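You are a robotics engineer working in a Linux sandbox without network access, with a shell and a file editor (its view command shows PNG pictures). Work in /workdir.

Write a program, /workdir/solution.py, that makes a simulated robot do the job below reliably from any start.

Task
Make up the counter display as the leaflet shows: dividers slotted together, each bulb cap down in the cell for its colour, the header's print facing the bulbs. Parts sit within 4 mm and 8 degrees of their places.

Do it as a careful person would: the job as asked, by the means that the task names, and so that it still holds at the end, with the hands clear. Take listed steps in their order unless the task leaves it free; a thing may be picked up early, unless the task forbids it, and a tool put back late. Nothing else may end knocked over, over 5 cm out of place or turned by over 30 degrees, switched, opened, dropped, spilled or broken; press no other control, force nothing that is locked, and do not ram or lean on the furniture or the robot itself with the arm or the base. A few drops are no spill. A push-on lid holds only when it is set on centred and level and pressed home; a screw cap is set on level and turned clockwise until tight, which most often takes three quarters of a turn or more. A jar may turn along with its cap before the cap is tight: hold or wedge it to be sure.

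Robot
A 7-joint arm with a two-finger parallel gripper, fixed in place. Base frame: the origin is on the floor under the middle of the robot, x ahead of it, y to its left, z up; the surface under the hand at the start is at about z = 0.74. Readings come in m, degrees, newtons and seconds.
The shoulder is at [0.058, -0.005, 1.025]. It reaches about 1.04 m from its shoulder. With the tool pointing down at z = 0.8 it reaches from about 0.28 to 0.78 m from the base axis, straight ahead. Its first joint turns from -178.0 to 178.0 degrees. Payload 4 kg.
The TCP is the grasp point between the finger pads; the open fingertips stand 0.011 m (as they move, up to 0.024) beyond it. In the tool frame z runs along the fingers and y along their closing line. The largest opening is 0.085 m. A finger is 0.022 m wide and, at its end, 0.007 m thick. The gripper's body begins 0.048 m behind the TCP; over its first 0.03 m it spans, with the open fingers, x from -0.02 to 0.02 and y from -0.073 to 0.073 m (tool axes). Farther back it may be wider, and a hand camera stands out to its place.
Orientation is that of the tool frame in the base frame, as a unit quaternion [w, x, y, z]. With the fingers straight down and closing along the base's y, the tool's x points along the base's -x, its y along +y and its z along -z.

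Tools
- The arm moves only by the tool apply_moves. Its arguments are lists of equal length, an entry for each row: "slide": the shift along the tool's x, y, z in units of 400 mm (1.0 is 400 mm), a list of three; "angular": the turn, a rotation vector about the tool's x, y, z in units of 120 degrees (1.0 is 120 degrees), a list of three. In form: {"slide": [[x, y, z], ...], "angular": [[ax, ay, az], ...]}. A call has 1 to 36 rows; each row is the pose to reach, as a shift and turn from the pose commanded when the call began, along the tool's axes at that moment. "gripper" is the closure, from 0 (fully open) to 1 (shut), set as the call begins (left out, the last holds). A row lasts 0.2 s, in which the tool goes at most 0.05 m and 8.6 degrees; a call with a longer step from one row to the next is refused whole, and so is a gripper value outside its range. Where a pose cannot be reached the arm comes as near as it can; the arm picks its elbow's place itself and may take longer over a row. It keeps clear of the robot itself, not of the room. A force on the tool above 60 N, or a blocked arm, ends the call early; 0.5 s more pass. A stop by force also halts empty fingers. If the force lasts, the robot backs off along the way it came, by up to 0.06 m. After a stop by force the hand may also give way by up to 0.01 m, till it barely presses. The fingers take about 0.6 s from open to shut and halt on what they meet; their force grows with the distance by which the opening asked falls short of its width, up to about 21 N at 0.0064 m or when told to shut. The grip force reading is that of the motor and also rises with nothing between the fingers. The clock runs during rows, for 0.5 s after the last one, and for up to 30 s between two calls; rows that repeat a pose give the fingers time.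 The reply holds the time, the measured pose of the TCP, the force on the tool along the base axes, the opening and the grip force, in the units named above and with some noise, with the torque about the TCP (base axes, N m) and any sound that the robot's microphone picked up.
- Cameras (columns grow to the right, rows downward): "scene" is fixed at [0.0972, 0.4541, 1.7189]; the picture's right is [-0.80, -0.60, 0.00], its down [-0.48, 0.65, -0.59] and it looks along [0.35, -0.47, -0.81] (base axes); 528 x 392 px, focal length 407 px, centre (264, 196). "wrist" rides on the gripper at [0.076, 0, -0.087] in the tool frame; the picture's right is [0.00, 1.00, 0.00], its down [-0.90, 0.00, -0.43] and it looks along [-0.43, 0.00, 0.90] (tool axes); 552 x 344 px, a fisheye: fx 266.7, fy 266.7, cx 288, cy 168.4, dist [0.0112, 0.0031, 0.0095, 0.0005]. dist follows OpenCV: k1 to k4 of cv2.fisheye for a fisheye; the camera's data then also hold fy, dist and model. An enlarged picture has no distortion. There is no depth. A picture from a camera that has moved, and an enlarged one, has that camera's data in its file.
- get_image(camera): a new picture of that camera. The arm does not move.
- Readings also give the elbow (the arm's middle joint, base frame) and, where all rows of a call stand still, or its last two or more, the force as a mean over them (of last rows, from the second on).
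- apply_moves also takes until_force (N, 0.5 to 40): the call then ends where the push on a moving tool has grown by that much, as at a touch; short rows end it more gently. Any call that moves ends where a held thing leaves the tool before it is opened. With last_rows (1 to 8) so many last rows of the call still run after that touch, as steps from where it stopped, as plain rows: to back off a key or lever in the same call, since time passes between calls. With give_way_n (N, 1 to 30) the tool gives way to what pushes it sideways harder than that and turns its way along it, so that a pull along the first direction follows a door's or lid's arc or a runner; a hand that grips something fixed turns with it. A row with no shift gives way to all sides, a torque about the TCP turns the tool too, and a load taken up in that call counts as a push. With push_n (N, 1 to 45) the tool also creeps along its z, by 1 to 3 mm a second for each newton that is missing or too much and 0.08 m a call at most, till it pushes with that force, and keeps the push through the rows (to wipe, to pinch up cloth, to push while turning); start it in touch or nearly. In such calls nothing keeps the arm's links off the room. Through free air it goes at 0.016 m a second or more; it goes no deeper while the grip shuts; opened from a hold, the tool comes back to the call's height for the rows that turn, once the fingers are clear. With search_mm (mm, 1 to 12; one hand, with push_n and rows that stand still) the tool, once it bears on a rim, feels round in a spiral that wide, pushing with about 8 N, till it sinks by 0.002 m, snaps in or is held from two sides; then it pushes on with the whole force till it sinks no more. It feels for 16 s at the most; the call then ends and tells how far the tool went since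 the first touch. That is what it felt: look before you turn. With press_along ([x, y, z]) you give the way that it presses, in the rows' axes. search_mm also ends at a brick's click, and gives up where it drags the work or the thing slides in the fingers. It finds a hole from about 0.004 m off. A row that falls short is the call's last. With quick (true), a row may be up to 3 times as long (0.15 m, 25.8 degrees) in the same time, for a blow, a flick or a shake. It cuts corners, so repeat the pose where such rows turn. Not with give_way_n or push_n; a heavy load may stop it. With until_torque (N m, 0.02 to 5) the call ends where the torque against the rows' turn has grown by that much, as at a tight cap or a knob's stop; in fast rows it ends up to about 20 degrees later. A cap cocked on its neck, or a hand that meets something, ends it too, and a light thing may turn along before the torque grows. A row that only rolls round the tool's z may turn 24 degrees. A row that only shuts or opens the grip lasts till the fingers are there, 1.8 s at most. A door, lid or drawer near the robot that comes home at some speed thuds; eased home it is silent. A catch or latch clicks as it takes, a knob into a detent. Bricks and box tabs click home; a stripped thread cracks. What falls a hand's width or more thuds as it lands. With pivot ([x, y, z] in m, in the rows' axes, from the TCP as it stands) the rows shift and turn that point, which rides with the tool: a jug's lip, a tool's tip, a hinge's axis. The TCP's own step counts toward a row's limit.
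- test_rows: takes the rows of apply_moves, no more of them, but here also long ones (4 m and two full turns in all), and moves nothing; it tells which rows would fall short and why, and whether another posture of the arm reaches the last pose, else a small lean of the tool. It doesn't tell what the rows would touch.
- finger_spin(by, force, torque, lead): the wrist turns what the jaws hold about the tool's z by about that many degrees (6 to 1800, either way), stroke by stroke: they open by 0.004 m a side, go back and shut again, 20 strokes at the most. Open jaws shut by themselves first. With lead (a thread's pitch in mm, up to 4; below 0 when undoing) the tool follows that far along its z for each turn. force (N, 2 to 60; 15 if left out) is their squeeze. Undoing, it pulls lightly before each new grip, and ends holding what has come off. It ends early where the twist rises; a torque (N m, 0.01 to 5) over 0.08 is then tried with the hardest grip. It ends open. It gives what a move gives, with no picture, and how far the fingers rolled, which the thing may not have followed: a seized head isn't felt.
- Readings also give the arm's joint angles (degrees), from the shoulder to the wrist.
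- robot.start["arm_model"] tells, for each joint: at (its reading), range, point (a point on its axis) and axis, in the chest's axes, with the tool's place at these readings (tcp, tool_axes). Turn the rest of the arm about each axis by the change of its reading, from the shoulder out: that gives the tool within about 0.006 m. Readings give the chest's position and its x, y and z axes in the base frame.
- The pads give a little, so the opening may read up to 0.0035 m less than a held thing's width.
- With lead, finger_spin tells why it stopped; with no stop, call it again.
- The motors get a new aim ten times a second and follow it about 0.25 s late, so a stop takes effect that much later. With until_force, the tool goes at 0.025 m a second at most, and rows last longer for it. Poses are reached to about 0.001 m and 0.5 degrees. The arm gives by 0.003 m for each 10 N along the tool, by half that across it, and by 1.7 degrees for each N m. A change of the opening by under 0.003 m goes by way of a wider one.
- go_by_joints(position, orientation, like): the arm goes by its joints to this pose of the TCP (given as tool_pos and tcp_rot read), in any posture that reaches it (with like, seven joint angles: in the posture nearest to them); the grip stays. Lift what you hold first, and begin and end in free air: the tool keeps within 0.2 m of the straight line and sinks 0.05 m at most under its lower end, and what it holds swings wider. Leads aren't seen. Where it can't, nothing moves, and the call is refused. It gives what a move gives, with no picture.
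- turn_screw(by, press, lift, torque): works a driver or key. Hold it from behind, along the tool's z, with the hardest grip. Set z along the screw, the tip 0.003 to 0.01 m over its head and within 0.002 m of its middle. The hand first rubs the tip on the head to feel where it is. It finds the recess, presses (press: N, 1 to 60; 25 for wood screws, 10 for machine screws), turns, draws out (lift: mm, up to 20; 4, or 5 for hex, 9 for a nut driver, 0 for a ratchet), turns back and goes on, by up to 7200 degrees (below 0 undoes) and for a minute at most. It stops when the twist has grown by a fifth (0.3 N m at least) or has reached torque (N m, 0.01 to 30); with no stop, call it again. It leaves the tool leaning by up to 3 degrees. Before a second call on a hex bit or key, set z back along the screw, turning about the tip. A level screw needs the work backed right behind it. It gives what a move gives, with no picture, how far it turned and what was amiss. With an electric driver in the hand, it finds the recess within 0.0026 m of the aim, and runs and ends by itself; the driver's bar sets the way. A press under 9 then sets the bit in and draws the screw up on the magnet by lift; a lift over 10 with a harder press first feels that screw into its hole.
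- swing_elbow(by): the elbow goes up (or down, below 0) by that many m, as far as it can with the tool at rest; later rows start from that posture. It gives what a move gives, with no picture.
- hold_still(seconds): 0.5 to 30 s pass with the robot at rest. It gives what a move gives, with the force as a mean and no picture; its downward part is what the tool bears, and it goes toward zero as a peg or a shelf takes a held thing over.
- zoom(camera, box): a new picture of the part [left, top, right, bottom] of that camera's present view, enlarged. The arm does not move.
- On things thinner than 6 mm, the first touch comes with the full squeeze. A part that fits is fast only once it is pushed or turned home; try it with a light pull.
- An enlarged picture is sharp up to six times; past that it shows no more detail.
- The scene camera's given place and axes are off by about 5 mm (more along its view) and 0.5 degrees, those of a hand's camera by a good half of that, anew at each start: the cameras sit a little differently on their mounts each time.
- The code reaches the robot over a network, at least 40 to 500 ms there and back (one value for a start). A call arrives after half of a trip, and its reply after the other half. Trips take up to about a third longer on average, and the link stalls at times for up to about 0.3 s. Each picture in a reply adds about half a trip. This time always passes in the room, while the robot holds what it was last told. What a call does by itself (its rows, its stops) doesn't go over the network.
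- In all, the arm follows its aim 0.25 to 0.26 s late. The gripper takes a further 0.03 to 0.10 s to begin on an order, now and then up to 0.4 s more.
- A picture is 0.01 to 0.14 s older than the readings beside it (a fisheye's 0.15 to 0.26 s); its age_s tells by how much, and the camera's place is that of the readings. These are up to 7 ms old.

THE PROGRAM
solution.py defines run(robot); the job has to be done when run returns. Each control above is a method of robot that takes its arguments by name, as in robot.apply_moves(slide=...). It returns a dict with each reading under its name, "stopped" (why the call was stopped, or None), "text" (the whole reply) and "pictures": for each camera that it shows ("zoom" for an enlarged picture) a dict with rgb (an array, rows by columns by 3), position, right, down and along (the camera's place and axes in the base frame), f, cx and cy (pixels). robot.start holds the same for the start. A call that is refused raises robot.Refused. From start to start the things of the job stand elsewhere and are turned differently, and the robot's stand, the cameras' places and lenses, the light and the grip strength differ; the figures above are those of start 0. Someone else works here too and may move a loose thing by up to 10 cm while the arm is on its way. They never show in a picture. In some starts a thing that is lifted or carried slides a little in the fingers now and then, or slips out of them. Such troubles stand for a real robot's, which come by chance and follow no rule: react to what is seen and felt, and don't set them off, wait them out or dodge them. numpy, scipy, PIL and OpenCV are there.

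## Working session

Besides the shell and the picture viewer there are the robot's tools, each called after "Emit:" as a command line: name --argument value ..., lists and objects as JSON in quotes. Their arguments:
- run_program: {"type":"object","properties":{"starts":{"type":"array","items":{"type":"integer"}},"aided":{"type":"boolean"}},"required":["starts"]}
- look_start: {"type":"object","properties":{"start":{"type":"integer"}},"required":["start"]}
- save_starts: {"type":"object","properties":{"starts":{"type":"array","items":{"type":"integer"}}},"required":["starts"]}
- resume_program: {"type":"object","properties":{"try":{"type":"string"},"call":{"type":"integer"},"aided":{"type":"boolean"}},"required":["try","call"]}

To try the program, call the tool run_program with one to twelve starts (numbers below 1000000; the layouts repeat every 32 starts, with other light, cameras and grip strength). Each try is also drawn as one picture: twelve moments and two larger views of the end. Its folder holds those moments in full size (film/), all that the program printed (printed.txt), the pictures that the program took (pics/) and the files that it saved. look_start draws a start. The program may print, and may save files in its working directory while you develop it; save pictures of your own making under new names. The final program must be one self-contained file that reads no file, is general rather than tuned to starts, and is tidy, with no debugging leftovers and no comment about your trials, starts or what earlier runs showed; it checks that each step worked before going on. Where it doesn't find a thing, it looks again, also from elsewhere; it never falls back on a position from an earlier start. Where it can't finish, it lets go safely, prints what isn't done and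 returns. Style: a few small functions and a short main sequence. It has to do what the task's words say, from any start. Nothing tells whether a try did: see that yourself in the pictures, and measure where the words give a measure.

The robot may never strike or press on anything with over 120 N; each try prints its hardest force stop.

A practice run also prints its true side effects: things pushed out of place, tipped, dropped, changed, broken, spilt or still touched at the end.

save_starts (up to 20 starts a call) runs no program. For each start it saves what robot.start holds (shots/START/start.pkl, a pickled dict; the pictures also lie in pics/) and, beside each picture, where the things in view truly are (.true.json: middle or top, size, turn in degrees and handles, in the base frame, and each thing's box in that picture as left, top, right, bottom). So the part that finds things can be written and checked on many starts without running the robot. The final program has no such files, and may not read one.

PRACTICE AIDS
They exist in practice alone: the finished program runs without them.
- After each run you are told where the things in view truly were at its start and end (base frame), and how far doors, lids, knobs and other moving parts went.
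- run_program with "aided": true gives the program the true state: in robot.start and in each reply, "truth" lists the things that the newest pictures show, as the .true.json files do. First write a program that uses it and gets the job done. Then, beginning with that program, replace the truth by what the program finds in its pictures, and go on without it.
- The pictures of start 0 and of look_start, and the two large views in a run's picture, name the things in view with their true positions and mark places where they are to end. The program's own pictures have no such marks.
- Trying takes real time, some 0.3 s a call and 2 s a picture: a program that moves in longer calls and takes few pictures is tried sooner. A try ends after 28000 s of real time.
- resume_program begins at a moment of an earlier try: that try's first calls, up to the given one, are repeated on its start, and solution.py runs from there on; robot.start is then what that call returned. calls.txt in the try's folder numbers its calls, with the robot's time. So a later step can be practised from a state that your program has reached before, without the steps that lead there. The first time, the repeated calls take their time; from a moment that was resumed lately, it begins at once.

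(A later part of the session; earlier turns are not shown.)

```bash
cd /workdir && wc -l src/* && cat src/a_head.py src/b_view.py src/c_arm.py
```

```text
  135 src/a_head.py
  139 src/b_view.py
  168 src/c_arm.py
  173 src/d_find.py
  155 src/e_job.py
   46 src/f_put.py
  154 src/g_cards.py
  101 src/h_bulbs.py
   24 src/z_main.py
 1095 total
"""Makes up the counter display: the dividers, the bulbs by the leaflet's plan, then the header card."""
import functools
import heapq
import itertools

import cv2
import numpy as np
from numpy.linalg import inv, norm
from scipy.optimize import least_squares
from scipy.spatial.transform import Rotation

X, Y, UP = np.eye(3)
TABLE = 0.74

# The tray's frame lies under the middle of its cells: x along the rows, y toward the header's slot.
CELL, HOLE_RADIUS = 0.062, 0.0136
SEAT, FLOOR, RIM, BACK_RIM = TABLE + 0.004, TABLE + 0.022, TABLE + 0.0405, TABLE + 0.0585
TRAY_SIDE, TRAY_FRONT, TRAY_BACK, HEADER_SLOT = 0.131, -0.0968, 0.1038, 0.09825
CELLS = [np.array([(column - 1.5) * CELL, (1 - row) * CELL, 0.0]) for row in range(3) for column in range(4)]

# A card's frame lies in the middle of its top edge, x along it. Sizes are length, thickness, height.
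CARD_SIZE = {"long divider": (0.254, 0.0027, 0.026), "short divider": (0.184, 0.0027, 0.026),
             "header": (0.244, 0.0025, 0.150)}
RACK_FOOT, CHAMFER = TABLE + 0.008, 0.0015
RACK_SLOTS = {-0.084: "short divider", -0.042: "short divider", 0.0: "short divider",
              0.042: "long divider", 0.084: "long divider", 0.125: "header"}

# A bulb's frame lies in the middle of its globe, z away from the cap.
GLOBE, STEM, CAP_RADIUS, LYING = 0.0225, 0.050, 0.013, 76
ON_TABLE = {TABLE + STEM: 0, TABLE + GLOBE: LYING}  # the globe's possible heights, each with the bulb's tilt
ON_PAD = {SEAT + STEM: 0, FLOOR + STEM: 0, FLOOR + GLOBE: LYING}
HUES = {"red": (4, 16), "yellow": (54, 13), "green": (112, 26), "blue": (216, 16)}
CONTRASTS = {"red": (1, -1, 0), "yellow": (1, 0, -1), "green": (0, 1, -1.45), "blue": (0, -1, 1)}

# The leaflet's frame lies under the middle of its plan "from above", x to the reader's right.
PLAN_PITCH, PLAN_HEIGHT, LEAFLET_LEAN = 0.0211, TABLE + 0.0435, 30


class Unfinished(Exception):
    """A step could not be done."""


class Slipped(Exception):
    """The thing in the hand has left it."""


# ---------------------------------------------------------------- geometry

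def unit(v):
    return v / np.maximum(norm(v, axis=-1, keepdims=True), 1e-12)


def bearing(v):
    return np.degrees(np.arctan2(v[1], v[0]))


def wrap(degrees):
    return (degrees + 180) % 360 - 180


def shift(x=0.0, y=0.0, z=0.0):
    pose = np.eye(4)
    pose[:3, 3] = x, y, z
    return pose


def turn(axis, degrees=1.0):
    pose = np.eye(4)
    pose[:3, :3] = cv2.Rodrigues(np.asarray(axis, float) * np.radians(degrees))[0]
    return pose


def turn_of(pose):
    return Rotation.from_matrix(pose[:3, :3]).as_rotvec(degrees=True)


def standing(x, y, yaw):
    return shift(x, y) @ turn(UP, yaw)


def placed(pose, points):
    return np.asarray(points, float) @ pose[:3, :3].T + pose[:3, 3]


def between(a, b, share):
    step = inv(a) @ b
    return a @ shift(*step[:3, 3] * share) @ turn(turn_of(step), share)


def apart(a, b):
    """How far two poses differ, in m, with a degree counted as a millimetre."""
    return max(norm(a[:3, 3] - b[:3, 3]), norm(turn_of(inv(a) @ b)) / 1000)


def box(x0, x1, y0, y1, z=0.0):
    return np.array([[x0, y0, z], [x1, y0, z], [x1, y1, z], [x0, y1, z]])


def ring(radius, count):
    angles = np.arange(count) * 2 * np.pi / count
    return radius * np.c_[np.cos(angles), np.sin(angles), np.zeros(count)]


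def strokes(corners, count):
    """Short strokes (pairs of points) spread along each side of a polygon."""
    shares = (np.arange(count)[:, None, None] + np.array([[0.5], [0.6]])) / count
    return np.concatenate([a + shares * (b - a) for a, b in zip(corners, np.roll(corners, -1, 0))])


def solid(pose, low, high, rounding=0.0):
    """An obstacle: a box between two corners in the given frame, grown by the rounding."""
    return pose @ shift(*np.add(low, high) / 2), np.subtract(high, low) / 2, rounding


def clearance(points, solids):
    least, columns = np.inf, np.vstack([points.T, np.ones(len(points))])
    for pose, half, rounding in solids:
        beyond = np.abs(inv(pose)[:3] @ columns) - half[:, None]
        depth = beyond.max(0).min()
        if depth - rounding < least:
            least = min(least, (depth if depth < 0 else norm(beyond.clip(0), axis=0).min()) - rounding)
    return least


def cheapest(options, costs):
    """The option that costs least, or None. costs(*option) yields its costs, the quickly known ones first."""
    queue = [(0.0, i, option, costs(*option)) for i, option in enumerate(options)]
    while queue[0][0] < np.inf:
        total, i, option, rest = queue[0]
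        cost = next(rest, None)
        if cost is None:
            trace('GRIP', option, total) #DEV
            return option
        heapq.heapreplace(queue, (total + cost, i, option, rest))
    return None


# ---------------------------------------------------------------- pictures

def sample(image, pixels):
    return cv2.remap(image, pixels.astype(np.float32), None, cv2.INTER_LINEAR, borderMode=cv2.BORDER_REPLICATE)


class View:
    """A picture with its camera. The mount is the camera's shift and turn in its own axes."""

    def __init__(self, picture, mount=np.zeros(6)):
        self.picture = picture
        self.rgb = cv2.GaussianBlur(picture["rgb"].astype(np.float32) / 255, (0, 0), 0.7)
        self.hsv = cv2.split(cv2.cvtColor(self.rgb, cv2.COLOR_RGB2HSV))
        self.centre = np.array([picture["cx"], picture["cy"]]) - 0.5
        self.remount(mount)

    def remount(self, mount):
        axes = np.array([self.picture[key] for key in ("right", "down", "along")], float)
        self.origin = self.picture["position"] + mount[:3] @ axes
        self.axes = turn(mount[3:])[:3, :3] @ axes
        return self

    def _bend(self, angle):
        return 1 + sum(k * angle ** (2 * i + 2) for i, k in enumerate(self.picture["dist"]))

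    def pixels(self, points):
        local = (points - self.origin) @ self.axes.T
        if self.picture.get("model") == "fisheye":
            angle = np.arctan2(np.hypot(local[..., :1], local[..., 1:2]), local[..., 2:])
            flat = unit(local[..., :2]) * angle * self._bend(angle)
        else:
            flat = local[..., :2] / np.maximum(local[..., 2:], 1e-3)
        return flat * self.picture["f"] + self.centre

    def rays(self, pixels):
        flat = (np.asarray(pixels, float) - self.centre) / self.picture["f"]
        if self.picture.get("model") != "fisheye":
            return unit(np.concatenate([flat, np.ones_like(flat[..., :1])], -1)) @ self.axes
        bent = angle = norm(flat, axis=-1, keepdims=True)
        for _ in range(6):
            angle = bent / self._bend(angle)
        return np.concatenate([unit(flat) * np.sin(angle), np.cos(angle)], -1) @ self.axes

    def at_height(self, pixels, z):
        rays = self.rays(pixels)
        return self.origin + rays * (z - self.origin[2]) / np.minimum(rays[..., 2:], -1e-3)

    def shows(self, pixels, margin=2, rows=None):
        return ((pixels >= margin) & (pixels < (self.rgb.shape[1] - margin, rows or len(self.rgb) - margin))).all(-1)

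    def from_above(self, image, centre, half, z, step):
        """The image as a square map of the plane at height z, with the place of each map pixel."""
        ticks = np.arange(-round(half / step), round(half / step) + 1) * step
        x, y = np.meshgrid(centre[0] + ticks, centre[1] + ticks)
        places = np.dstack([x, y, np.full_like(x, z)])
        pixels = self.pixels(places)
        return sample(image, pixels) * self.shows(pixels, 0), places

    def tinted(self, hue, width, saturation=0.25, value=0.2):
        h, s, v = self.hsv
        return ((np.abs(wrap(h - hue)) < width) & (s > saturation) & (v > value)).astype(np.float32)

    def table(self):
        return self.tinted(160, 14, 0.25, 0.1)

    def pale(self):
        grey = self.rgb.min(2)
        return np.minimum(grey / np.percentile(grey, 99), 1.0).astype(np.float32)

    def uncovered(self):
        """One where nothing of a bulb, a divider or the hand is near, else not a number."""
        covered = sum(self.tinted(*hue, 0.4, 0.45) for hue in HUES.values()) + self.tinted(35, 13, 0.35)
        covered[FINGER_ROW - 10:] += self.hsv[2][FINGER_ROW - 10:] < 0.25
        return np.where(cv2.dilate(covered, np.ones((3, 3))) > 0, np.nan, 1).astype(np.float32)

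    def card_tone(self, kind):
        """An image in which the edge of such a card is bright."""
        image = self.rgb @ np.float32((1, 0, 0) if kind == "header" else (1, 0, -1))
        image[FINGER_ROW:] = np.nan
        return image

    def tan(self):
        return np.clip(6 * (self.rgb[..., 0] - self.rgb[..., 2]), 0, 1) * self.tinted(35, 13, 0.15)


def search(view, layers, centre, half, yaws, step):
    """Lays a pattern over the view near the centre. A layer is (image, height, extent, bright shapes,
    dark shapes). Returns the best fitting separate poses as (contrast, pose), the best first."""
    size = round(0.19 / step)
    maps = [view.from_above(image, centre, half + size * step, z, step) for image, z, *_ in layers]
    scores = []
    for yaw in yaws:
        score = 0
        for (plan, _), (_, _, extent, bright, dark) in zip(maps, layers):
            pattern = np.zeros((2 * size + 1, 2 * size + 1), np.float32)
            for sign, shape in [(-1, extent)] + [(1, s) for s in bright] + [(-1, s) for s in dark]:
                corners = placed(turn(UP, yaw), shape)[:, :2] / step + size
                cv2.fillPoly(pattern, [np.round(corners * 16).astype(np.int32)], sign, shift=4)
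            pattern = (pattern > 0) / (pattern > 0).sum() - (pattern < 0) / (pattern < 0).sum()
            score = score + cv2.matchTemplate(plan, pattern.astype(np.float32), cv2.TM_CCORR) / len(layers)
        scores.append(score)
    best, which = np.max(scores, 0), np.argmax(scores, 0)
    places = maps[0][1][size:-size, size:-size]
    found = []
    while len(found) < 3 and best.max() > 0:
        at = np.unravel_index(best.argmax(), best.shape)
        found.append((best[at], standing(*places[at][:2], yaws[which[at]])))
        best[norm(places - places[at], axis=-1) < 0.15] = 0
    return found


def find_edges(image, marks, reach):
    """For strokes in pixels, the nearby edges that are bright on their left: places, normals, whether found."""
    normals = unit(marks[:, 1] - marks[:, 0])[:, ::-1] * [1, -1]
    offsets = np.arange(-reach - 1, reach + 1.01, 0.25)
    profiles = sample(image, marks[:, None, 0] + offsets[:, None] * normals[:, None])
    slopes, offsets = np.nan_to_num(profiles[:, 8:] - profiles[:, :-8]), offsets[4:-4]
    steepest, peaks = slopes.max(1, keepdims=True), offsets[slopes.argmax(1)]
    weights = np.maximum(slopes - 0.6 * steepest, 1e-9) * (np.abs(offsets - peaks[:, None]) < 1.6)
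    places = marks[:, 0] + normals * (weights @ offsets / weights.sum(1))[:, None]
    inside = ((places > 1.5) & (places < np.array(image.shape[::-1]) - 2.5)).all(1)
    return places, normals, inside & (steepest[:, 0] > 0.04) & (np.abs(peaks) < reach)


def fit(images, model, spread, reaches=(6, 3, 2)):
    """Fits an outline to the images' edges. model(x) gives its strokes in each image; x starts at zero and
    is expected within the spread. Returns x and, for each stroke, whether it lies on an edge."""
    x = np.zeros(len(spread))
    for reach in reaches:
        edges = [find_edges(image, marks, reach) for image, marks in zip(images, model(x * spread))]
        places, normals, found = (np.concatenate(part) for part in zip(*edges))

        def misses(x):
            return ((np.concatenate(model(x * spread))[:, 0] - places) * normals).sum(1) * found

        x = least_squares(lambda x: np.r_[misses(x), 0.3 * x], x, loss="cauchy", f_scale=reach / 4, max_nfev=12).x
    return x * spread, found & (np.abs(misses(x)) < 1.0)


# ---------------------------------------------------------------- the arm

SHOULDER, UPPER_ARM, FOREARM, HAND = np.array([0.06, 0.0, 1.025]), 0.4208, 0.3143, 0.3096
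DOWN = turn(Y, 180)
OPEN, CRUISE = 0.085, TABLE + 0.23
HOVER = TABLE + 0.088  # a carried thing waits with its lowest point at this height
CAMERA, CAMERA_LEAN, SIGHT = np.array([0.0762, 0.0, -0.0865]), 25.5, unit(np.array([-0.2, 0.0, 1.0]))
FINGER_ROW = 205  # the hand's pictures are free of the fingers above this row


def tips(opening):
    """How far the fingertips stand beyond the TCP."""
    return np.sqrt(0.0575 ** 2 - (opening / 2 - 0.0057) ** 2) - 0.033


def hand_outline(opening):
    """Points on the gripper, the wrist and the cameras, in the tool frame."""
    end, side = tips(opening), opening / 2
    heights = [-0.24, -0.11, -0.088, -0.064, end - 0.050, end - 0.033, end]
    depths = [0.042, 0.042, 0.036, 0.020, 0.018, 0.011, 0.011]
    widths = [0.042, 0.042, 0.060, 0.064 + side / 5, side + 0.032, side + 0.013, side + 0.007]
    sections = [box(0.058, 0.102, -0.024, 0.024, z) for z in (-0.08, -0.10, -0.12)]
    sections += [box(-0.058, 0.0, -0.025, 0.025, z) for z in (-0.09, -0.125)]
    sections += [box(0.0, 0.078, -0.047, 0.047, z) for z in (-0.14, -0.17)]
    for z in np.r_[heights, np.arange(-0.22, end, 0.012)]:
        x, y = np.interp(z, heights, depths), np.interp(z, heights, widths)
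        sections.append(box(-x, x, -y, y, z))
    return np.concatenate(sections + [strokes(section, 4)[:, 0] for section in sections])


def twist(pose):
    """The last joint's turn from its stop (0 to 360) with the elbow up, or None if the pose is out of reach."""
    wrist = pose[:3, 3] - HAND * pose[:3, 2] - SHOULDER
    span = norm(wrist)
    if not 0.27 < span < 0.726:
        return None
    along = (UPPER_ARM ** 2 - FOREARM ** 2 + span ** 2) / (2 * span)
    elbow = along * unit(wrist) + np.sqrt(UPPER_ARM ** 2 - along ** 2) * unit(UP - wrist * wrist[2] / span ** 2)
    forearm = unit(wrist - elbow) @ pose[:3, :3]
    return bearing(-forearm) % 360 if -0.40 < forearm[2] < 0.985 else None


def strain(pose):
    """A cost for being near the last joint's stop; infinite out of reach."""
    angle = twist(pose)
    return np.inf if angle is None else 3 * max(0.0, 18 - abs(wrap(angle)))


def polar(pose, angle):
    """The pose as azimuth, radius, height, yaw and lean; the yaw is counted on for the given twist."""
    offset, z = pose[:3, 3] - SHOULDER, pose[:3, 2]
    lean = unit(np.cross(z, UP)) * np.degrees(np.arccos(np.clip(-z[2], -1, 1)))
    yaw, azimuth = bearing((turn(-lean) @ pose @ DOWN)[:3, 0]), bearing(offset)
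    return np.array([azimuth, norm(offset[:2]), pose[2, 3], azimuth + angle + wrap(yaw - azimuth - angle), *lean])


def from_polar(azimuth, radius, height, yaw, *lean):
    x, y, _ = SHOULDER + radius * turn(UP, azimuth)[:3, 0]
    return shift(x, y, height) @ turn(lean) @ turn(UP, yaw) @ DOWN


def viewpoint(target, distance, angle, slant=0):
    """A tool pose with about the given twist and outward lean whose camera sees the target past the fingers."""
    for lean in sorted(range(-30, 70, 5), key=lambda lean: abs(lean - slant)):
        pose = (shift(*target) @ turn(UP, bearing(target - SHOULDER)) @ turn(Y, -lean) @ turn(UP, angle) @ DOWN
                @ shift(*-(CAMERA + distance * SIGHT)))
        if twist(pose) is not None:
            return pose
    raise Unfinished("a place to be looked at is out of reach")


class Arm:
    """Keeps track of the commanded pose, on which all rows build, and of the latest readings."""

    def __init__(self, robot):
        self.robot, self.mount, self.bias = robot, np.zeros(6), np.zeros(3)
        self.keep_off, self.load = [], np.zeros((0, 3))
        self._read(robot.start)
        self.pose = self.measured

    def _read(self, reply):
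        self.measured = shift(*reply["tool_pos"] + self.bias)
        self.measured[:3, :3] = Rotation.from_quat(np.roll(reply["tcp_rot"], -1)).as_matrix()
        self.opening, self.joints = reply["gripper_width"], reply["joint angles"]
        self.force, self.torque = np.array(reply["force"]), np.array(reply["torque"])
        if len(self.load) and (self.opening < 0.0012 or "left the tool" in (reply["stopped"] or "")):
            self.pose, self.load = self.measured, self.load[:0]
            raise Slipped
        return reply

    def look(self):
        """A picture from the hand, with the tool's pose at that moment."""
        view = View(self.robot.get_image(camera="wrist")["pictures"]["wrist"], self.mount)
        camera = shift(*view.picture["position"])
        camera[:3, :3] = np.transpose([view.picture[key] for key in ("right", "down", "along")])
        view.tool = camera @ inv(shift(*CAMERA) @ turn(Y, -CAMERA_LEAN) @ turn(UP, 90))
        self.bias += 0.2 * (view.tool - self.measured)[:3, 3].clip(-0.001, 0.001)
        self.pose, self.measured = between(self.pose, view.tool, 0.6), view.tool
        return view

    def follow(self, path, **options):
        """Runs through the poses, one a row. False if the arm stopped short."""
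        while path:
            steps = itertools.takewhile(lambda step: norm(turn_of(step)) < 135, inv(self.pose) @ path[:36])
            slides, turns = zip(*[(list(step[:3, 3] / 0.4), list(turn_of(step) / 120)) for step in steps])
            reply = self._read(self.robot.apply_moves(slide=list(slides), angular=list(turns), **options))
            self.pose, path = path[len(slides) - 1], path[len(slides):]
            if reply["stopped"] or apart(self.pose, self.measured) > 0.008:
                self.pose = self.measured
                return False
        return True

    def glide(self, way, pace=0.046, **options):
        """Follows a finely given way from the present pose at an even pace, easing in and out."""
        way = [self.pose] + way
        steps = [inv(a) @ b for a, b in zip(way, way[1:])]
        effort = np.cumsum([0] + [max(norm(s[:3, 3]) / pace, norm(turn_of(s)) / 7.8, 1e-6) for s in steps])
        rows = np.r_[0.5, np.ones(int(effort[-1])), 0.5, 0.1, 0.0]
        marks = np.interp(np.cumsum(rows) / rows.sum() * effort[-1], effort, np.arange(len(way)))
        before = np.minimum(marks.astype(int), len(way) - 2)
        return self.follow([between(way[i], way[i + 1], mark - i) for i, mark in zip(before, marks)], **options)

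    def line(self, goal, pace=0.03, **options):
        return self.glide([goal], pace, **options)

    def feel(self, goal, force=4.0, step=0.005):
        """Goes slowly in a straight line. False if it met something on the way."""
        count = int(apart(self.pose, goal) / step) + 1
        return self.follow([between(self.pose, goal, (i + 1) / count) for i in range(count)], until_force=force)

    def travel(self, goal, opening=None):
        """Goes up, round the base and down to the goal, drawing in where the way is blocked or out of reach."""
        start, end = polar(self.pose, self.joints[6] + 180), polar(goal, twist(goal) or 180)
        outline = np.r_[hand_outline(self.opening), self.load]
        height = max(min(start[2], end[2]), CRUISE, HOVER + 0.02 + outline[:, 2].max())
        corners = [start, end]
        if max(norm((goal - self.pose)[:2, 3]) / 0.03, abs(end[3] - start[3]) / 15, norm((end - start)[4:]) / 10) > 1:
            corners[1:1] = [np.r_[c[:2], max(c[2], height), c[3:]] for c in corners]
        way = []
        for a, b in zip(corners, corners[1:]):
            for place in np.linspace(a, b, 21)[1:]:
                while place[1] > 0.45 and (twist(from_polar(*place)) is None or
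                                           clearance(placed(from_polar(*place), outline), self.keep_off) < 0.012):
                    place[1] -= 0.004
                way.append(from_polar(*place))
        return self.glide(way + [goal], **({} if opening is None else {"gripper": 1 - opening / OPEN}))

    def trim(self, goal):
        """Shifts sideways until the foot of the load is where the goal would have it."""
        heights = placed(goal, self.load)[:, 2]
        point = self.load[heights < heights.min() + 0.002].mean(0)
        for _ in range(2):
            x, y, _ = placed(goal, point) - placed(self.measured, point)
            if np.hypot(x, y) > 0.0007:
                self.follow([shift(0.8 * x, 0.8 * y) @ self.pose] * 2)

    def grope(self, width):
        """Feels round for the opening under a thing that bears on its rim."""
        still = [[0.0, 0.0, 0.0]] * 3
        self._read(self.robot.apply_moves(slide=still, angular=still, push_n=7, search_mm=width,
                                          press_along=list(-self.pose[2, :3])))
        self.pose = self.measured

    def grip(self, opening):
        self.follow([self.pose], gripper=1 - opening / OPEN)
        return self.opening
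```

```bash
cd /workdir && cat src/d_find.py
```

```text
# ---------------------------------------------------------------- finding things

TRAY_HOLES = np.concatenate([strokes((cell + ring(HOLE_RADIUS / np.cos(np.pi / 12), 12) + FLOOR * UP)[::-1], 1)
                             for cell in CELLS])
TRAY_RIM = strokes(box(-TRAY_SIDE, TRAY_SIDE, TRAY_FRONT, TRAY_BACK, RIM), 24)
TRAY_RIM[48:72, :, 2] = BACK_RIM
END_BLUR = 0.001  # how much shorter a card looks at each end, for its cut corners
LIMB = 0.7  # pixels by which a globe's shaded rim makes it look smaller


def search_tray(view, centre, half, yaws, step, filled=0):
    """Finds the tray by its outline and, while no cell is filled, by its holes."""
    face, around, outline = (box(-x, x, -y, y) for x, y in ((0.124, 0.093), (0.145, 0.114), (0.131, 0.1)))
    holes = (view.pale(), FLOOR, face, [face], [cell + ring(HOLE_RADIUS, 12) for cell in CELLS])
    layers = [(1 - view.table() if filled else view.pale(), RIM, around, [outline], [])]
    return search(view, layers + ([] if filled else [holes, holes]), centre, half, yaws, step)


def search_rack(view, slots, centre, half, yaws, step):
    """Finds the rack by the dividers that are still in the given slots."""
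    strips = [box(-CARD_SIZE[RACK_SLOTS[y]][0] / 2, CARD_SIZE[RACK_SLOTS[y]][0] / 2, y - 0.004, y + 0.004)
              for y in slots]
    extent = box(-0.14, 0.14, min(slots) - 0.025, max(slots) + 0.025)
    return search(view, [(view.tan(), RACK_FOOT + 0.022, extent, strips, [])], centre, half, yaws, step)


def print_share(view, rack):
    """How much of the header's face is blue, if the rack stands so."""
    face = np.stack(np.meshgrid(np.arange(-0.1, 0.1, 0.01), max(RACK_SLOTS), RACK_FOOT + np.arange(0.03, 0.13, 0.01)), -1)
    return sample(view.tinted(225, 20, 0.3, 0.08), view.pixels(placed(rack, face[0]))).mean()


def search_header(view, centre, yaws):
    """Finds the rack by the header's white top edge."""
    y = max(RACK_SLOTS)
    edge = (view.pale(), RACK_FOOT + CARD_SIZE["header"][2], box(-0.135, 0.135, -0.008, 0.008),
            [box(-0.122, 0.122, -0.001, 0.001)], [])
    return [(score, pose @ shift(y=-y)) for score, pose in search(view, [edge], centre, 0.13, yaws, 0.0015)]


def fit_tray(views, tray, mount, filled=0, slack=0.0, reaches=(6, 3, 2)):
    """Refines the tray's pose and, given slack, the camera's mount. The pose is None unless the holes and
    each wall's rim were found where the pictures should show them."""
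    outline = np.r_[TRAY_RIM, TRAY_HOLES[12 * filled:]] if filled < len(CELLS) else TRAY_RIM[TRAY_RIM[:, 0, 2] == RIM]

    def model(x):
        return [view.remount(mount + x[3:]).pixels(placed(tray @ standing(*x[:3]), outline)) for view in views]

    spread = np.r_[0.01, 0.01, 5, np.repeat([0.004, 0.4], 3) * slack]
    x, found = fit([view.pale() * view.uncovered() for view in views], model, spread, reaches)
    shown = np.array([np.isfinite(sample(view.uncovered(), marks)).all(1) & view.shows(marks[:, 0])
                      for view, marks in zip(views, model(x))])
    parts = zip(*(np.split(flags, [24, 48, 72, 96], 1) for flags in (found.reshape(shown.shape), shown)))
    parts = [(hits[seen].sum(), seen.sum()) for hits, seen in parts]
    trace('   tray fit', x[:3], [(int(a), int(b)) for a, b in parts]) #DEV
    sure = sum(hits for hits, _ in parts) > 30 and all(hits > 0.4 * seen - 3 for hits, seen in parts)
    return tray @ standing(*x[:3]) if sure else None, mount + x[3:]


def fit_card(view, kind, card, spread=(0.01, 3)):
    """Refines a card's place across its length, and its yaw, by its top edge; None if the edge is not there."""
    length, thickness, _ = CARD_SIZE[kind]
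    sides = strokes(box(-length / 2, length / 2, -thickness / 2, thickness / 2), 40).reshape(4, 40, 2, 3)
    across = placed(inv(card), view.origin)[1]
    outline = np.concatenate([sides[i] for i, sign in ((0, -1), (2, 1)) if kind == "header" or sign * across < 0.012])
    x, found = fit([view.card_tone(kind)], lambda x: [view.pixels(placed(card @ standing(0, *x), outline))],
                   np.array(spread), (12, 5, 2))
    shown = view.shows(view.pixels(placed(card @ standing(0, *x), outline[:, 0])), 2, FINGER_ROW - 5)
    trace('   card fit', x, found.sum(), shown.sum()) #DEV
    return card @ standing(0, *x) if found.sum() > max(8, 0.5 * shown.sum()) else None


def fit_ends(view, kind, card):
    """Refines a card's place along its length by where its edge stops; None if neither end stands out."""
    length, _, height = CARD_SIZE[kind]
    image, offsets, found = view.card_tone(kind), np.arange(-0.045, 0.045, 0.00025), []
    for sign in (1, -1):
        beyond = sign * placed(inv(card), view.origin)[0] > length / 2
        line = np.outer(length / 2 + offsets, sign * X) - (height - CHAMFER if beyond else CHAMFER) * UP
        pixels = view.pixels(placed(card, line))
        shown = view.shows(pixels, 2, FINGER_ROW - 2)
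        if shown.sum() < 60 or (beyond and kind == "header"):
            continue
        tones, places = sample(image, pixels[None, shown])[0], offsets[shown]
        inside, outside = np.median(tones[:30]), 0.0
        for _ in range(2):
            excess = np.minimum(tones, inside) - (inside + outside) / 2
            end = places[np.cumsum(np.minimum(excess, 2 * excess)).argmax()]
            outside = np.interp(end + 0.003, places, tones)
        trace('   end', sign, beyond, round(end * 1000, 1), inside, outside) #DEV
        if inside > 0.1 and outside < 0.4 * inside and places[20] < end < places[-1] - 0.003:
            found.append(sign * (end + END_BLUR))
    return card @ shift(np.mean(found)) if found and np.ptp(found) < 0.005 else None


def read_plan(view):
    """The colours of the leaflet's plan, row by row from the back, and the leaflet's pose; None if not seen."""
    colours, spots = [], []
    for colour, hue in HUES.items():
        mask = view.tinted(*hue, 0.35, 0.3).astype(np.uint8)
        _, _, stats, centres = cv2.connectedComponentsWithStats(mask, connectivity=4)
        for (_, _, width, height, area), centre in zip(stats[1:], centres[1:]):
            if 20 < area < 900 and area > 0.55 * width * height:
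                colours.append(colour)
                spots.append(centre)
    spots = np.reshape(spots, (-1, 2))
    plan = placed(shift(z=PLAN_HEIGHT) @ turn(X, 90 - LEAFLET_LEAN), np.array(CELLS) / CELL * PLAN_PITCH)
    for left, right in itertools.permutations(view.at_height(spots, plan[0, 2]), 2):
        leaflet = standing(*(left + right)[:2] / 2, bearing(right - left)) @ shift(y=-plan[0, 1])
        if abs(norm(right - left) - 3 * PLAN_PITCH) < 0.005 and placed(inv(leaflet), SHOULDER)[1] < 0:
            expected = view.pixels(placed(leaflet, plan))
            misses = norm(expected[:, None] - spots, axis=-1)
            reading = [colours[i] for i in misses.argmin(1)]
            if misses.min(1).max() < 0.22 * norm(expected[1] - expected[0]):
                return reading, leaflet
    return None


def fit_globe(view, colour, centre, spread=(0.01, 0.01, 0.03)):
    """Refines a globe's place by its outline. Also tells which share of the outline was found."""
    def model(x):
        sight = centre + x - view.origin
        right = unit(np.cross(view.axes[1], sight))
        radius = GLOBE - LIMB * norm(sight) / view.picture["f"]
        circle = strokes(ring(radius, 48), 1) @ np.array([right, np.cross(right, unit(sight)), sight])
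        return [view.pixels(view.origin + circle + sight * np.sqrt(1 - (GLOBE / norm(sight)) ** 2))]

    size = GLOBE / norm(centre - view.origin) * view.picture["f"]
    x, found = fit([view.rgb @ np.float32(CONTRASTS[colour])], model, np.array(spread), (size / 2.5, size / 6, 2))
    return centre + x, found.mean()


def spot_bulbs(view):
    """The bulbs that a picture from the hand shows, as (colour, middle of the globe)."""
    step, bulbs = 0.003, []
    for colour, hue in HUES.items():
        plan, places = view.from_above(view.tinted(*hue), view.origin, 0.45, TABLE + 0.04, step)
        inner, outer = (cv2.GaussianBlur(plan, (0, 0), sigma / step) for sigma in (0.013, 0.035))
        score = inner - outer
        for place in places[(score > 0.2) & (score == cv2.dilate(score, np.ones((11, 11))))]:
            centre, found = fit_globe(view, colour, place)
            if found > 0.6 and 0.01 < centre[2] - TABLE < 0.085 and all(norm(centre - c) > GLOBE for _, c in bulbs):
                bulbs.append((colour, centre))
    return bulbs


def fit_bulb(view, colour, centre):
    """A bulb's pose from a close look. It stands or lies, on the table or on the pad that holds spare bulbs."""
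    centre, _ = fit_globe(view, colour, centre)
    on_table = sample(view.table(), view.pixels(centre * [1, 1, 0] + FLOOR * UP + ring(0.028, 36))[None]).mean() > 0.05
    z, tilt = min((ON_TABLE if on_table else ON_PAD).items(), key=lambda rest: abs(rest[0] - centre[2]))
    bulb = shift(*view.at_height(view.pixels(centre), z))

    def share(image, pose, across, down):
        return sample(image, view.pixels(placed(pose, [[(0, y, -z) for y in across for z in down]]))).mean()

    def likeness(heading):
        pose, cap = bulb @ turn(UP, heading) @ turn(Y, -tilt), np.arange(0.031, 0.042, 0.002)
        return (share(neck, pose, np.arange(-0.009, 0.01, 0.003), (0.024, 0.026))
                - share(table, pose, np.arange(-0.012, 0.013, 0.002), cap) + share(table, pose, (-0.016, 0.016), cap))

    neck, table = view.tinted(*HUES[colour]), view.table()
    return bulb @ turn(UP, max(np.arange(360), key=likeness)) @ turn(Y, -tilt) if tilt else bulb


def globe_miss(view, colour, centre):
    """How far a globe is from where it is expected, across the line of sight; None if it is not there."""
    seen, found = fit_globe(view, colour, centre, (0.005, 0.005, 0.005))
    sight = unit(seen - view.origin)
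    trace('   globe', found) #DEV
    return view.origin + sight * (sight @ (centre - view.origin)) - centre if found > 0.35 else None
```

```bash
cd /workdir && cat src/e_job.py src/f_put.py src/g_cards.py
```

```text
# ---------------------------------------------------------------- what is known of the bench

class Bench:
    """Where the things stand, as last seen."""

    def __init__(self, arm):
        self.arm = arm
        self.tray = self.rack = self.leaflet = self.plan = None
        self.slots, self.loose, self.seated, self.filled = list(RACK_SLOTS), [], [], 0

    def card(self, slot):
        return self.rack @ shift(0, slot, RACK_FOOT + CARD_SIZE[RACK_SLOTS[slot]][2])

    def bulbs(self, colour):
        """The loose bulbs of a colour, the handiest first. Those printed on the leaflet do not count."""
        centres = [centre for c, centre in self.loose if c == colour and norm(centre - SHOULDER) < 0.9
                   and clearance(centre[None], self.arm.keep_off) > 0]
        return sorted(centres, key=lambda centre: norm((centre - self.tray[:3, 3])[:2]) - 20 * centre[2])

    def forget(self, centre):
        self.loose = [entry for entry in self.loose if norm((entry[1] - centre)[:2]) > GLOBE]

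    def obstacles(self, slots, with_tray):
        """What the hand must keep off, each with a margin."""
        solids = [solid(shift(z=TABLE), (-2, -2, -1), (2, 2, 0.002))] + self.arm.keep_off
        solids += [card_solid(RACK_SLOTS[slot], self.card(slot), 0.005) for slot in slots]
        solids += [solid(shift(*centre), (0, 0, -STEM), (0, 0, 0), GLOBE + 0.004) for _, centre in self.loose]
        solids += [(self.tray @ pose, half, rounding) for pose, half, rounding in self.seated]
        if with_tray:
            solids += [solid(self.tray, (-TRAY_SIDE, TRAY_FRONT, 0), (TRAY_SIDE, TRAY_BACK, RIM), 0.003),
                       solid(self.tray, (-TRAY_SIDE, HEADER_SLOT, 0), (TRAY_SIDE, TRAY_BACK, BACK_RIM), 0.003)]
        return solids

    def note_bulbs(self, view):
        """Updates the loose bulbs: those that the view shows, and those that it should show but does not."""
        seen = [(colour, centre) for colour, centre in spot_bulbs(view)
                if np.abs(placed(inv(self.tray), centre)[:2] / (TRAY_SIDE, TRAY_BACK)).max() > 1]
        kept = []
        for colour, centre in self.loose:
            pixel, sight = view.pixels(centre), unit(centre - view.origin)
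            again = any(colour == c and norm(np.cross(sight, other - view.origin)) < GLOBE for c, other in seen)
            gone = view.shows(pixel, 5) and sample(view.table(), pixel[None, None])[0, 0] > 0.5
            if not again and not gone:
                kept.append((colour, centre))
        self.loose = kept + [(colour, at_rest(view, centre)) for colour, centre in seen]


def card_solid(kind, card, margin):
    length, thickness, height = CARD_SIZE[kind]
    return solid(card, (-length / 2, -thickness / 2, -height), (length / 2, thickness / 2, 0), margin)


def at_rest(view, centre):
    """Moves a globe along its line of sight to the height of a standing or a lying bulb, if it is near that."""
    z = min(ON_TABLE, key=lambda z: abs(z - centre[2]))
    return view.at_height(view.pixels(centre), z) if abs(z - centre[2]) < 0.02 else centre


def crowding(points, solids):
    """A cost for coming too near the obstacles."""
    gap = clearance(points, solids)
    return np.inf if gap < -0.004 else 8000 * max(0.0, 0.002 - gap)


def look_at(arm, target, distance, angle=None, slant=0):
    """A picture of the target from above; unless told otherwise, the wrist turns as little as it can."""
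    arm.travel(viewpoint(target, distance, np.clip(arm.joints[6] + 180, 30, 330) if angle is None else angle, slant))
    return arm.look()


def survey(bench):
    """Finds the rack and the tray, and from the tray's look how the hand's camera sits on its mount."""
    arm, scene = bench.arm, View(bench.arm.robot.start["pictures"]["scene"])
    bench.rack = search_rack(scene, bench.slots[:-1], (0.35, 0.15), 0.7, np.arange(0, 360, 4), 0.004)[0][1]
    guesses = [pose for _, pose in search_tray(scene, (0.35, 0.15), 0.6, np.arange(0, 180, 4), 0.004)[:2]]
    for guess in sorted(guesses, key=lambda pose: norm((pose - bench.rack)[:2, 3])):
        view = look_at(arm, placed(guess, FLOOR * UP), 0.33)
        for _, pose in search_tray(view, guess[:2, 3], 0.15, np.arange(0, 180, 3), 0.003):
            for flip in (0, 180):
                bench.tray, _ = fit_tray([view], pose @ turn(UP, flip), arm.mount, slack=1.0)
                if bench.tray is not None and calibrate(bench):
                    return
    raise Unfinished("the tray was not found")


def find_rack(bench):
    """Finds the full rack by its dividers, and which way round it stands by the header's print."""
    for distance, angle in ((0.38, None), (0.42, 90), (0.42, 270)):
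        view = look_at(bench.arm, placed(bench.rack, RACK_FOOT * UP), distance, angle)
        for score, rack in search_rack(view, bench.slots[:-1], bench.rack[:2, 3], 0.18, np.arange(0, 360, 2), 0.003):
            bench.rack = max(rack, rack @ turn(UP, 180), key=lambda rack: print_share(view, rack))
            trace('RACK', score, print_share(view, bench.rack), bench.rack[:2, 3], bearing(bench.rack[:, 0])) #DEV
            if score > 0.3 and print_share(view, bench.rack) > 0.25:
                return
            break
    raise Unfinished("the rack was not found")


def calibrate(bench):
    arm, middle = bench.arm, placed(bench.tray, FLOOR * UP)
    aside = turn(UP, bearing(middle - SHOULDER))[:3, 1]
    shots = [(315, 0.30, 0.0, 18), (225, 0.26, 0.06, 0), (135, 0.28, -0.06, -10), (45, 0.30, 0.0, 18)]
    views = [look_at(arm, middle + off * aside, distance, angle, slant)
             for angle, distance, off, slant in (shots if arm.joints[6] > 0 else shots[::-1])]
    tray, mount = fit_tray(views, bench.tray, arm.mount, slack=1.0, reaches=(9, 4, 2, 2))
    if tray is not None:
        bench.tray, arm.mount = tray, mount
        trace('TRAY', tray[:2, 3], bearing(tray[:, 0]), mount) #DEV
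        for view in views:
            bench.note_bulbs(view)
    return tray is not None


def find_tray(bench):
    """Looks for the tray from above, around where it last stood."""
    yaws = bearing(bench.tray[:, 0]) + np.arange(-45, 46, 2)
    for distance, angle in ((0.36, None), (0.42, 90), (0.42, 270)):
        view = look_at(bench.arm, placed(bench.tray, FLOOR * UP), distance, angle)
        for _, guess in search_tray(view, bench.tray[:2, 3], 0.14, yaws, 0.003, bench.filled):
            tray, _ = fit_tray([view], guess, bench.arm.mount, bench.filled, reaches=(9, 4, 2))
            if tray is not None:
                bench.tray = tray
                return
    raise Unfinished("the tray was not found again")


def read_leaflet(bench):
    """Reads the plan of colours, looking beyond the tray in one direction after another."""
    offset = placed(bench.tray, FLOOR * UP) - SHOULDER
    for azimuth, slant in itertools.product((-12, -28, 5, 25), (25, 15)):
        target = SHOULDER + placed(turn(UP, azimuth), offset + 0.2 * unit(offset * [1, 1, 0]))
        found = read_plan(look_at(bench.arm, target, 0.38 - slant / 800, 25 if bench.arm.joints[6] < 0 else 335, slant))
        if found:
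            bench.plan, leaflet = found
            face = leaflet @ shift(z=PLAN_HEIGHT) @ turn(X, -LEAFLET_LEAN)
            bench.arm.keep_off = [solid(face, (-0.342, 0, -0.045), (0.078, 0.15, 0.257), 0.008)]
            trace('PLAN', ''.join(c[0] for c in bench.plan)) #DEV
            return
    raise Unfinished("the leaflet's plan was not found")


def find_bulbs(bench, colour):
    """Looks over the table, first on the side away from the rack, until a bulb of the colour is known."""
    start = bearing(bench.tray[:3, 3] - SHOULDER)
    way = np.sign(wrap(start - bearing(bench.rack[:3, 3] - SHOULDER)))
    for radius, azimuth in itertools.product((0.52, 0.36, 0.66), (35, 65, 10, 90, -20, -50)):
        if bench.bulbs(colour):
            return bench.bulbs(colour)
        target = SHOULDER + placed(turn(UP, start + way * azimuth), (radius, 0, TABLE + STEM - SHOULDER[2]))
        if clearance(target[None], bench.arm.keep_off) > 0.05:
            bench.note_bulbs(look_at(bench.arm, target, 0.36, 90 if bench.arm.joints[6] < 0 else 270))
        trace('BULBS', [(c[0], p.round(3).tolist()) for c, p in bench.loose]) #DEV
    raise Unfinished(f"no {colour} bulb was found")


# ---------------------------------------------------------------- putting a thing into the tray

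def aim(bench, seat, held, outline, measure):
    """Carries the thing in the hand over its seat in the tray's frame and looks at both. held is its pose in
    the tool frame, and is returned as refined by measure(view, pose)."""
    arm = bench.arm
    for _ in range(3):
        arm.load = placed(held, outline)
        arm.travel(shift(z=HOVER - placed(seat, outline)[:, 2].min()) @ bench.tray @ seat @ inv(held))
        view = arm.look()
        tray, seen = fit_tray([view], bench.tray, arm.mount, bench.filled)[0], measure(view, view.tool @ held)
        trace('   held', None if seen is None else (inv(held) @ inv(view.tool) @ seen)[:3, 3], 'tray', None if tray is None else (inv(bench.tray) @ tray)[:2, 3]) #DEV
        DEV.held(view.tool, held, seen) #DEV
        if tray is not None:
            bench.tray = tray
            return held if seen is None else inv(view.tool) @ seen
        find_tray(bench)
    return held


def put(bench, seat, held, outline, entry, measure):
    """Lowers the thing in the hand to its seat; entry is how far above it the thing may first touch.
    True once it is down, with the hand still shut."""
    arm = bench.arm
    for width in (4, 5, 7, 9):
        held = aim(bench, seat, held, outline, measure)
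        down = bench.tray @ seat @ inv(held)
        if arm.feel(shift(z=entry + 0.004) @ down):
            arm.trim(shift(z=entry + 0.004) @ down)
            arm.feel(shift(z=-entry - 0.008) @ arm.pose, 5.0, 0.003)
        trace('   short of seat', arm.measured[2, 3] - down[2, 3]) #DEV
        if 0.005 < arm.measured[2, 3] - down[2, 3] < entry:
            arm.grope(width)
        if arm.measured[2, 3] - down[2, 3] < 0.005:
            return True
        arm.line(shift(z=0.015) @ arm.pose)
    return False


def let_go(arm, width):
    """Opens a little and draws the fingers out."""
    arm.load = arm.load[:0]
    arm.grip(width)
    arm.line(shift(z=0.02) @ arm.pose @ shift(z=-0.03))


# ---------------------------------------------------------------- dividers and header

CARD_GAP = 0.019
GRIP_OFFSETS = {"long divider": np.arange(-0.091, 0.1, 0.013), "short divider": (-0.062, -0.014, 0, 0.014, 0.062),
                "header": np.arange(-0.108, 0.11, 0.012)}


def card_outline(kind):
    length, _, height = CARD_SIZE[kind]
    return strokes(box(-length / 2, length / 2, -height, 0), 8)[:, 0] @ turn(X, 90)[:3, :3].T


def plan_card_grip(bench, slot, seat):
    """Chooses how to hold a card: (tool in the card's frame, the hand's lean across the card at the rack).
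    The lean keeps the hand off the header or brings the card within reach; the card follows it once lifted."""
    kind, card = RACK_SLOTS[slot], bench.card(slot)
    length, _, height = CARD_SIZE[kind]
    depth, hinge, most = (0.014, 0.007, 18) if kind == "header" else (0.011, 0.016, 30)
    at_rack = bench.obstacles([other for other in bench.slots if other != slot], True)
    at_tray = bench.obstacles([other for other in bench.slots if other != slot], False)
    hand, outline, rise = hand_outline(CARD_GAP), card_outline(kind), HOVER - seat[2, 3] + height

    def poses(offset, side, pitch, roll, flip):
        grip = shift(offset, 0, -depth) @ turn(Y, pitch) @ turn(UP, side) @ DOWN @ shift(z=-tips(0))
        return grip, shift(z=-hinge) @ turn(X, roll) @ shift(z=hinge), seat @ turn(UP, flip)

    def costs(offset, side, pitch, roll, flip):
        yield 60 * abs(offset) + 0.7 * abs(pitch) + 0.6 * abs(roll)
        yield 500 * abs(offset) if kind == "header" else sight(offset, side, pitch)
        yield placing(offset, side, pitch, flip)
        grip, lean, place = poses(offset, side, pitch, roll, flip)
        pick = card @ lean @ grip
        yield max(strain(pick), strain(pick @ shift(z=-0.045)), strain(shift(z=0.03) @ pick))
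        yield abs(twist(pick) - twist(bench.tray @ place @ grip)) / 60
        yield crowding(np.r_[placed(pick, hand), placed(pick @ shift(z=-0.045), hand),
                             placed(shift(z=0.03) @ card @ lean, outline)], at_rack)

    @functools.cache
    def sight(offset, side, pitch):
        grip = poses(offset, side, pitch, 0, 0)[0]
        end = max(placed(inv(grip), [length / 2 * X, -length / 2 * X]), key=lambda point: point[0])
        slant = np.degrees(np.arctan2(CAMERA[0] - end[0], end[2] - CAMERA[2]))
        return 0.3 * abs(slant - 3) if -6 < slant < 25 else 25

    @functools.cache
    def placing(offset, side, pitch, flip):
        grip, _, place = poses(offset, side, pitch, 0, flip)
        down = bench.tray @ place @ grip
        return max(strain(down), strain(shift(z=rise) @ down)) + crowding(placed(down, hand), at_tray)

    best = cheapest(itertools.product(GRIP_OFFSETS[kind], (0, 180), range(-35, 36, 5), range(-most, most + 1, 3),
                                      (0,) if kind == "header" else (0, 180)), costs)
    if best is None:
        raise Unfinished(f"a {kind} is out of reach")
    return poses(*best)


def find_header_end(bench, slot):
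    """Looks closely at one end of the header, as neither shows once the hand is over its middle."""
    card = bench.card(slot)
    for target in sorted(placed(card, [0.087 * X, -0.087 * X]), key=lambda point: -norm(point - bench.tray[:3, 3])):
        view = look_at(bench.arm, target, 0.17)
        seen = fit_card(view, "header", card)
        seen = seen if seen is None else fit_ends(view, "header", seen)
        DEV.card(seen, "header") #DEV
        if seen is not None:
            bench.rack = seen @ inv(card) @ bench.rack
            return True
    return False


def find_card(bench, slot):
    """Looks for the rack from above, by the cards that are still in it."""
    header, yaws = RACK_SLOTS[slot] == "header", bearing(bench.rack[:, 0]) + np.arange(-40, 41, 2)
    if header and find_header_end(bench, slot):
        return
    ahead = placed(bench.card(slot), -0.03 * header * Y)
    for distance, angle in ((0.28, None), (0.36, 90), (0.36, 270)):
        view = look_at(bench.arm, ahead, distance, angle)
        found = (search_header(view, ahead[:2], yaws) if header
                 else search_rack(view, bench.slots[:-1], bench.rack[:2, 3], 0.14, yaws, 0.002))
        trace('   rack', [round(float(s), 2) for s, _ in found], found and apart(found[0][1], bench.rack)) #DEV
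        if found and found[0][0] > 0.25:
            bench.rack = found[0][1]
            if not header or find_header_end(bench, slot):
                return
    raise Unfinished(f"a {RACK_SLOTS[slot]} was not found")


def take_card(bench, slot, seat):
    """Lifts the card out of the rack. Returns its pose in the tool frame and its seat, or None."""
    arm, kind = bench.arm, RACK_SLOTS[slot]
    find_card(bench, slot)
    grip, lean, place = plan_card_grip(bench, slot, seat)
    arm.travel(bench.card(slot) @ lean @ grip @ shift(z=-0.045), CARD_GAP)
    view = arm.look()
    card = fit_card(view, kind, bench.card(slot))
    if card is None or apart(card, bench.card(slot)) > 0.007:
        return None
    seen = None if kind == "header" else fit_ends(view, kind, card)
    card = card if seen is None else seen
    DEV.card(card, kind) #DEV
    if arm.feel(card @ lean @ grip) and 0.0012 < arm.grip(0) < 0.009:
        arm.load = placed(inv(grip), card_outline(kind))
        if arm.line(shift(z=0.03) @ arm.pose, 0.008):
            return inv(grip), place
    let_go(arm, CARD_GAP)
    return None


def put_header(bench, seat, held):
    """Lowers the header before the tray's back wall, leans it on the wall and eases it down into the slot.
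    Where a corner bears on the slot's end, the torque tells which way to go. True once it is down."""
    arm = bench.arm
    aim(bench, seat, held, card_outline("header"), lambda view, card: None)
    down, (along, back) = bench.tray @ seat @ inv(held), bench.tray[:3, :2].T
    before = shift(*(BACK_RIM - SEAT - 0.006) * UP - 0.005 * back) @ down
    if arm.feel(before, 2.0):
        arm.trim(before)
    arm.line(shift(*0.009 * back) @ arm.pose, 0.003)
    rest = arm.torque @ back
    for _ in range(60):
        if arm.measured[2, 3] - down[2, 3] < 0.02:
            arm.feel(shift(z=-0.024) @ arm.pose)
            break
        arm.follow([shift(z=-0.002) @ arm.pose] * 2)
        torque = arm.torque @ back - rest
        trace('   header at', ((arm.measured - down)[:3, 3] @ bench.tray[:3, :3] * 1000).round(1), arm.force, (arm.torque @ bench.tray[:3, :3]).round(2)) #DEV
        if abs(torque) > 0.12:
            lifted = shift(z=0.004) @ arm.pose
            arm.follow([lifted] + [shift(*0.004 * np.sign(torque) * along) @ lifted] * 2)
    trace('   short of seat', arm.measured[2, 3] - down[2, 3]) #DEV
    return arm.measured[2, 3] - down[2, 3] < 0.012


def set_card(bench, slot, seat):
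    """Takes the card from its slot in the rack to its seat in the tray."""
    kind = RACK_SLOTS[slot]
    for _ in range(4):
        taken = take_card(bench, slot, seat)
        if taken is None:
            continue
        held, place = taken
        entry = RIM - FLOOR if kind == "long divider" else CARD_SIZE[kind][2]
        if not (put_header(bench, place, held) if kind == "header" else
                put(bench, place, held, card_outline(kind), entry, lambda view, card: fit_ends(view, kind, card))):
            raise Unfinished(f"a {kind} would not go in")
        let_go(bench.arm, 0.013)
        bench.slots.remove(slot)
        bench.seated.append(card_solid(kind, seat, 0.0))
        return
    raise Unfinished(f"a {kind} could not be taken")
```

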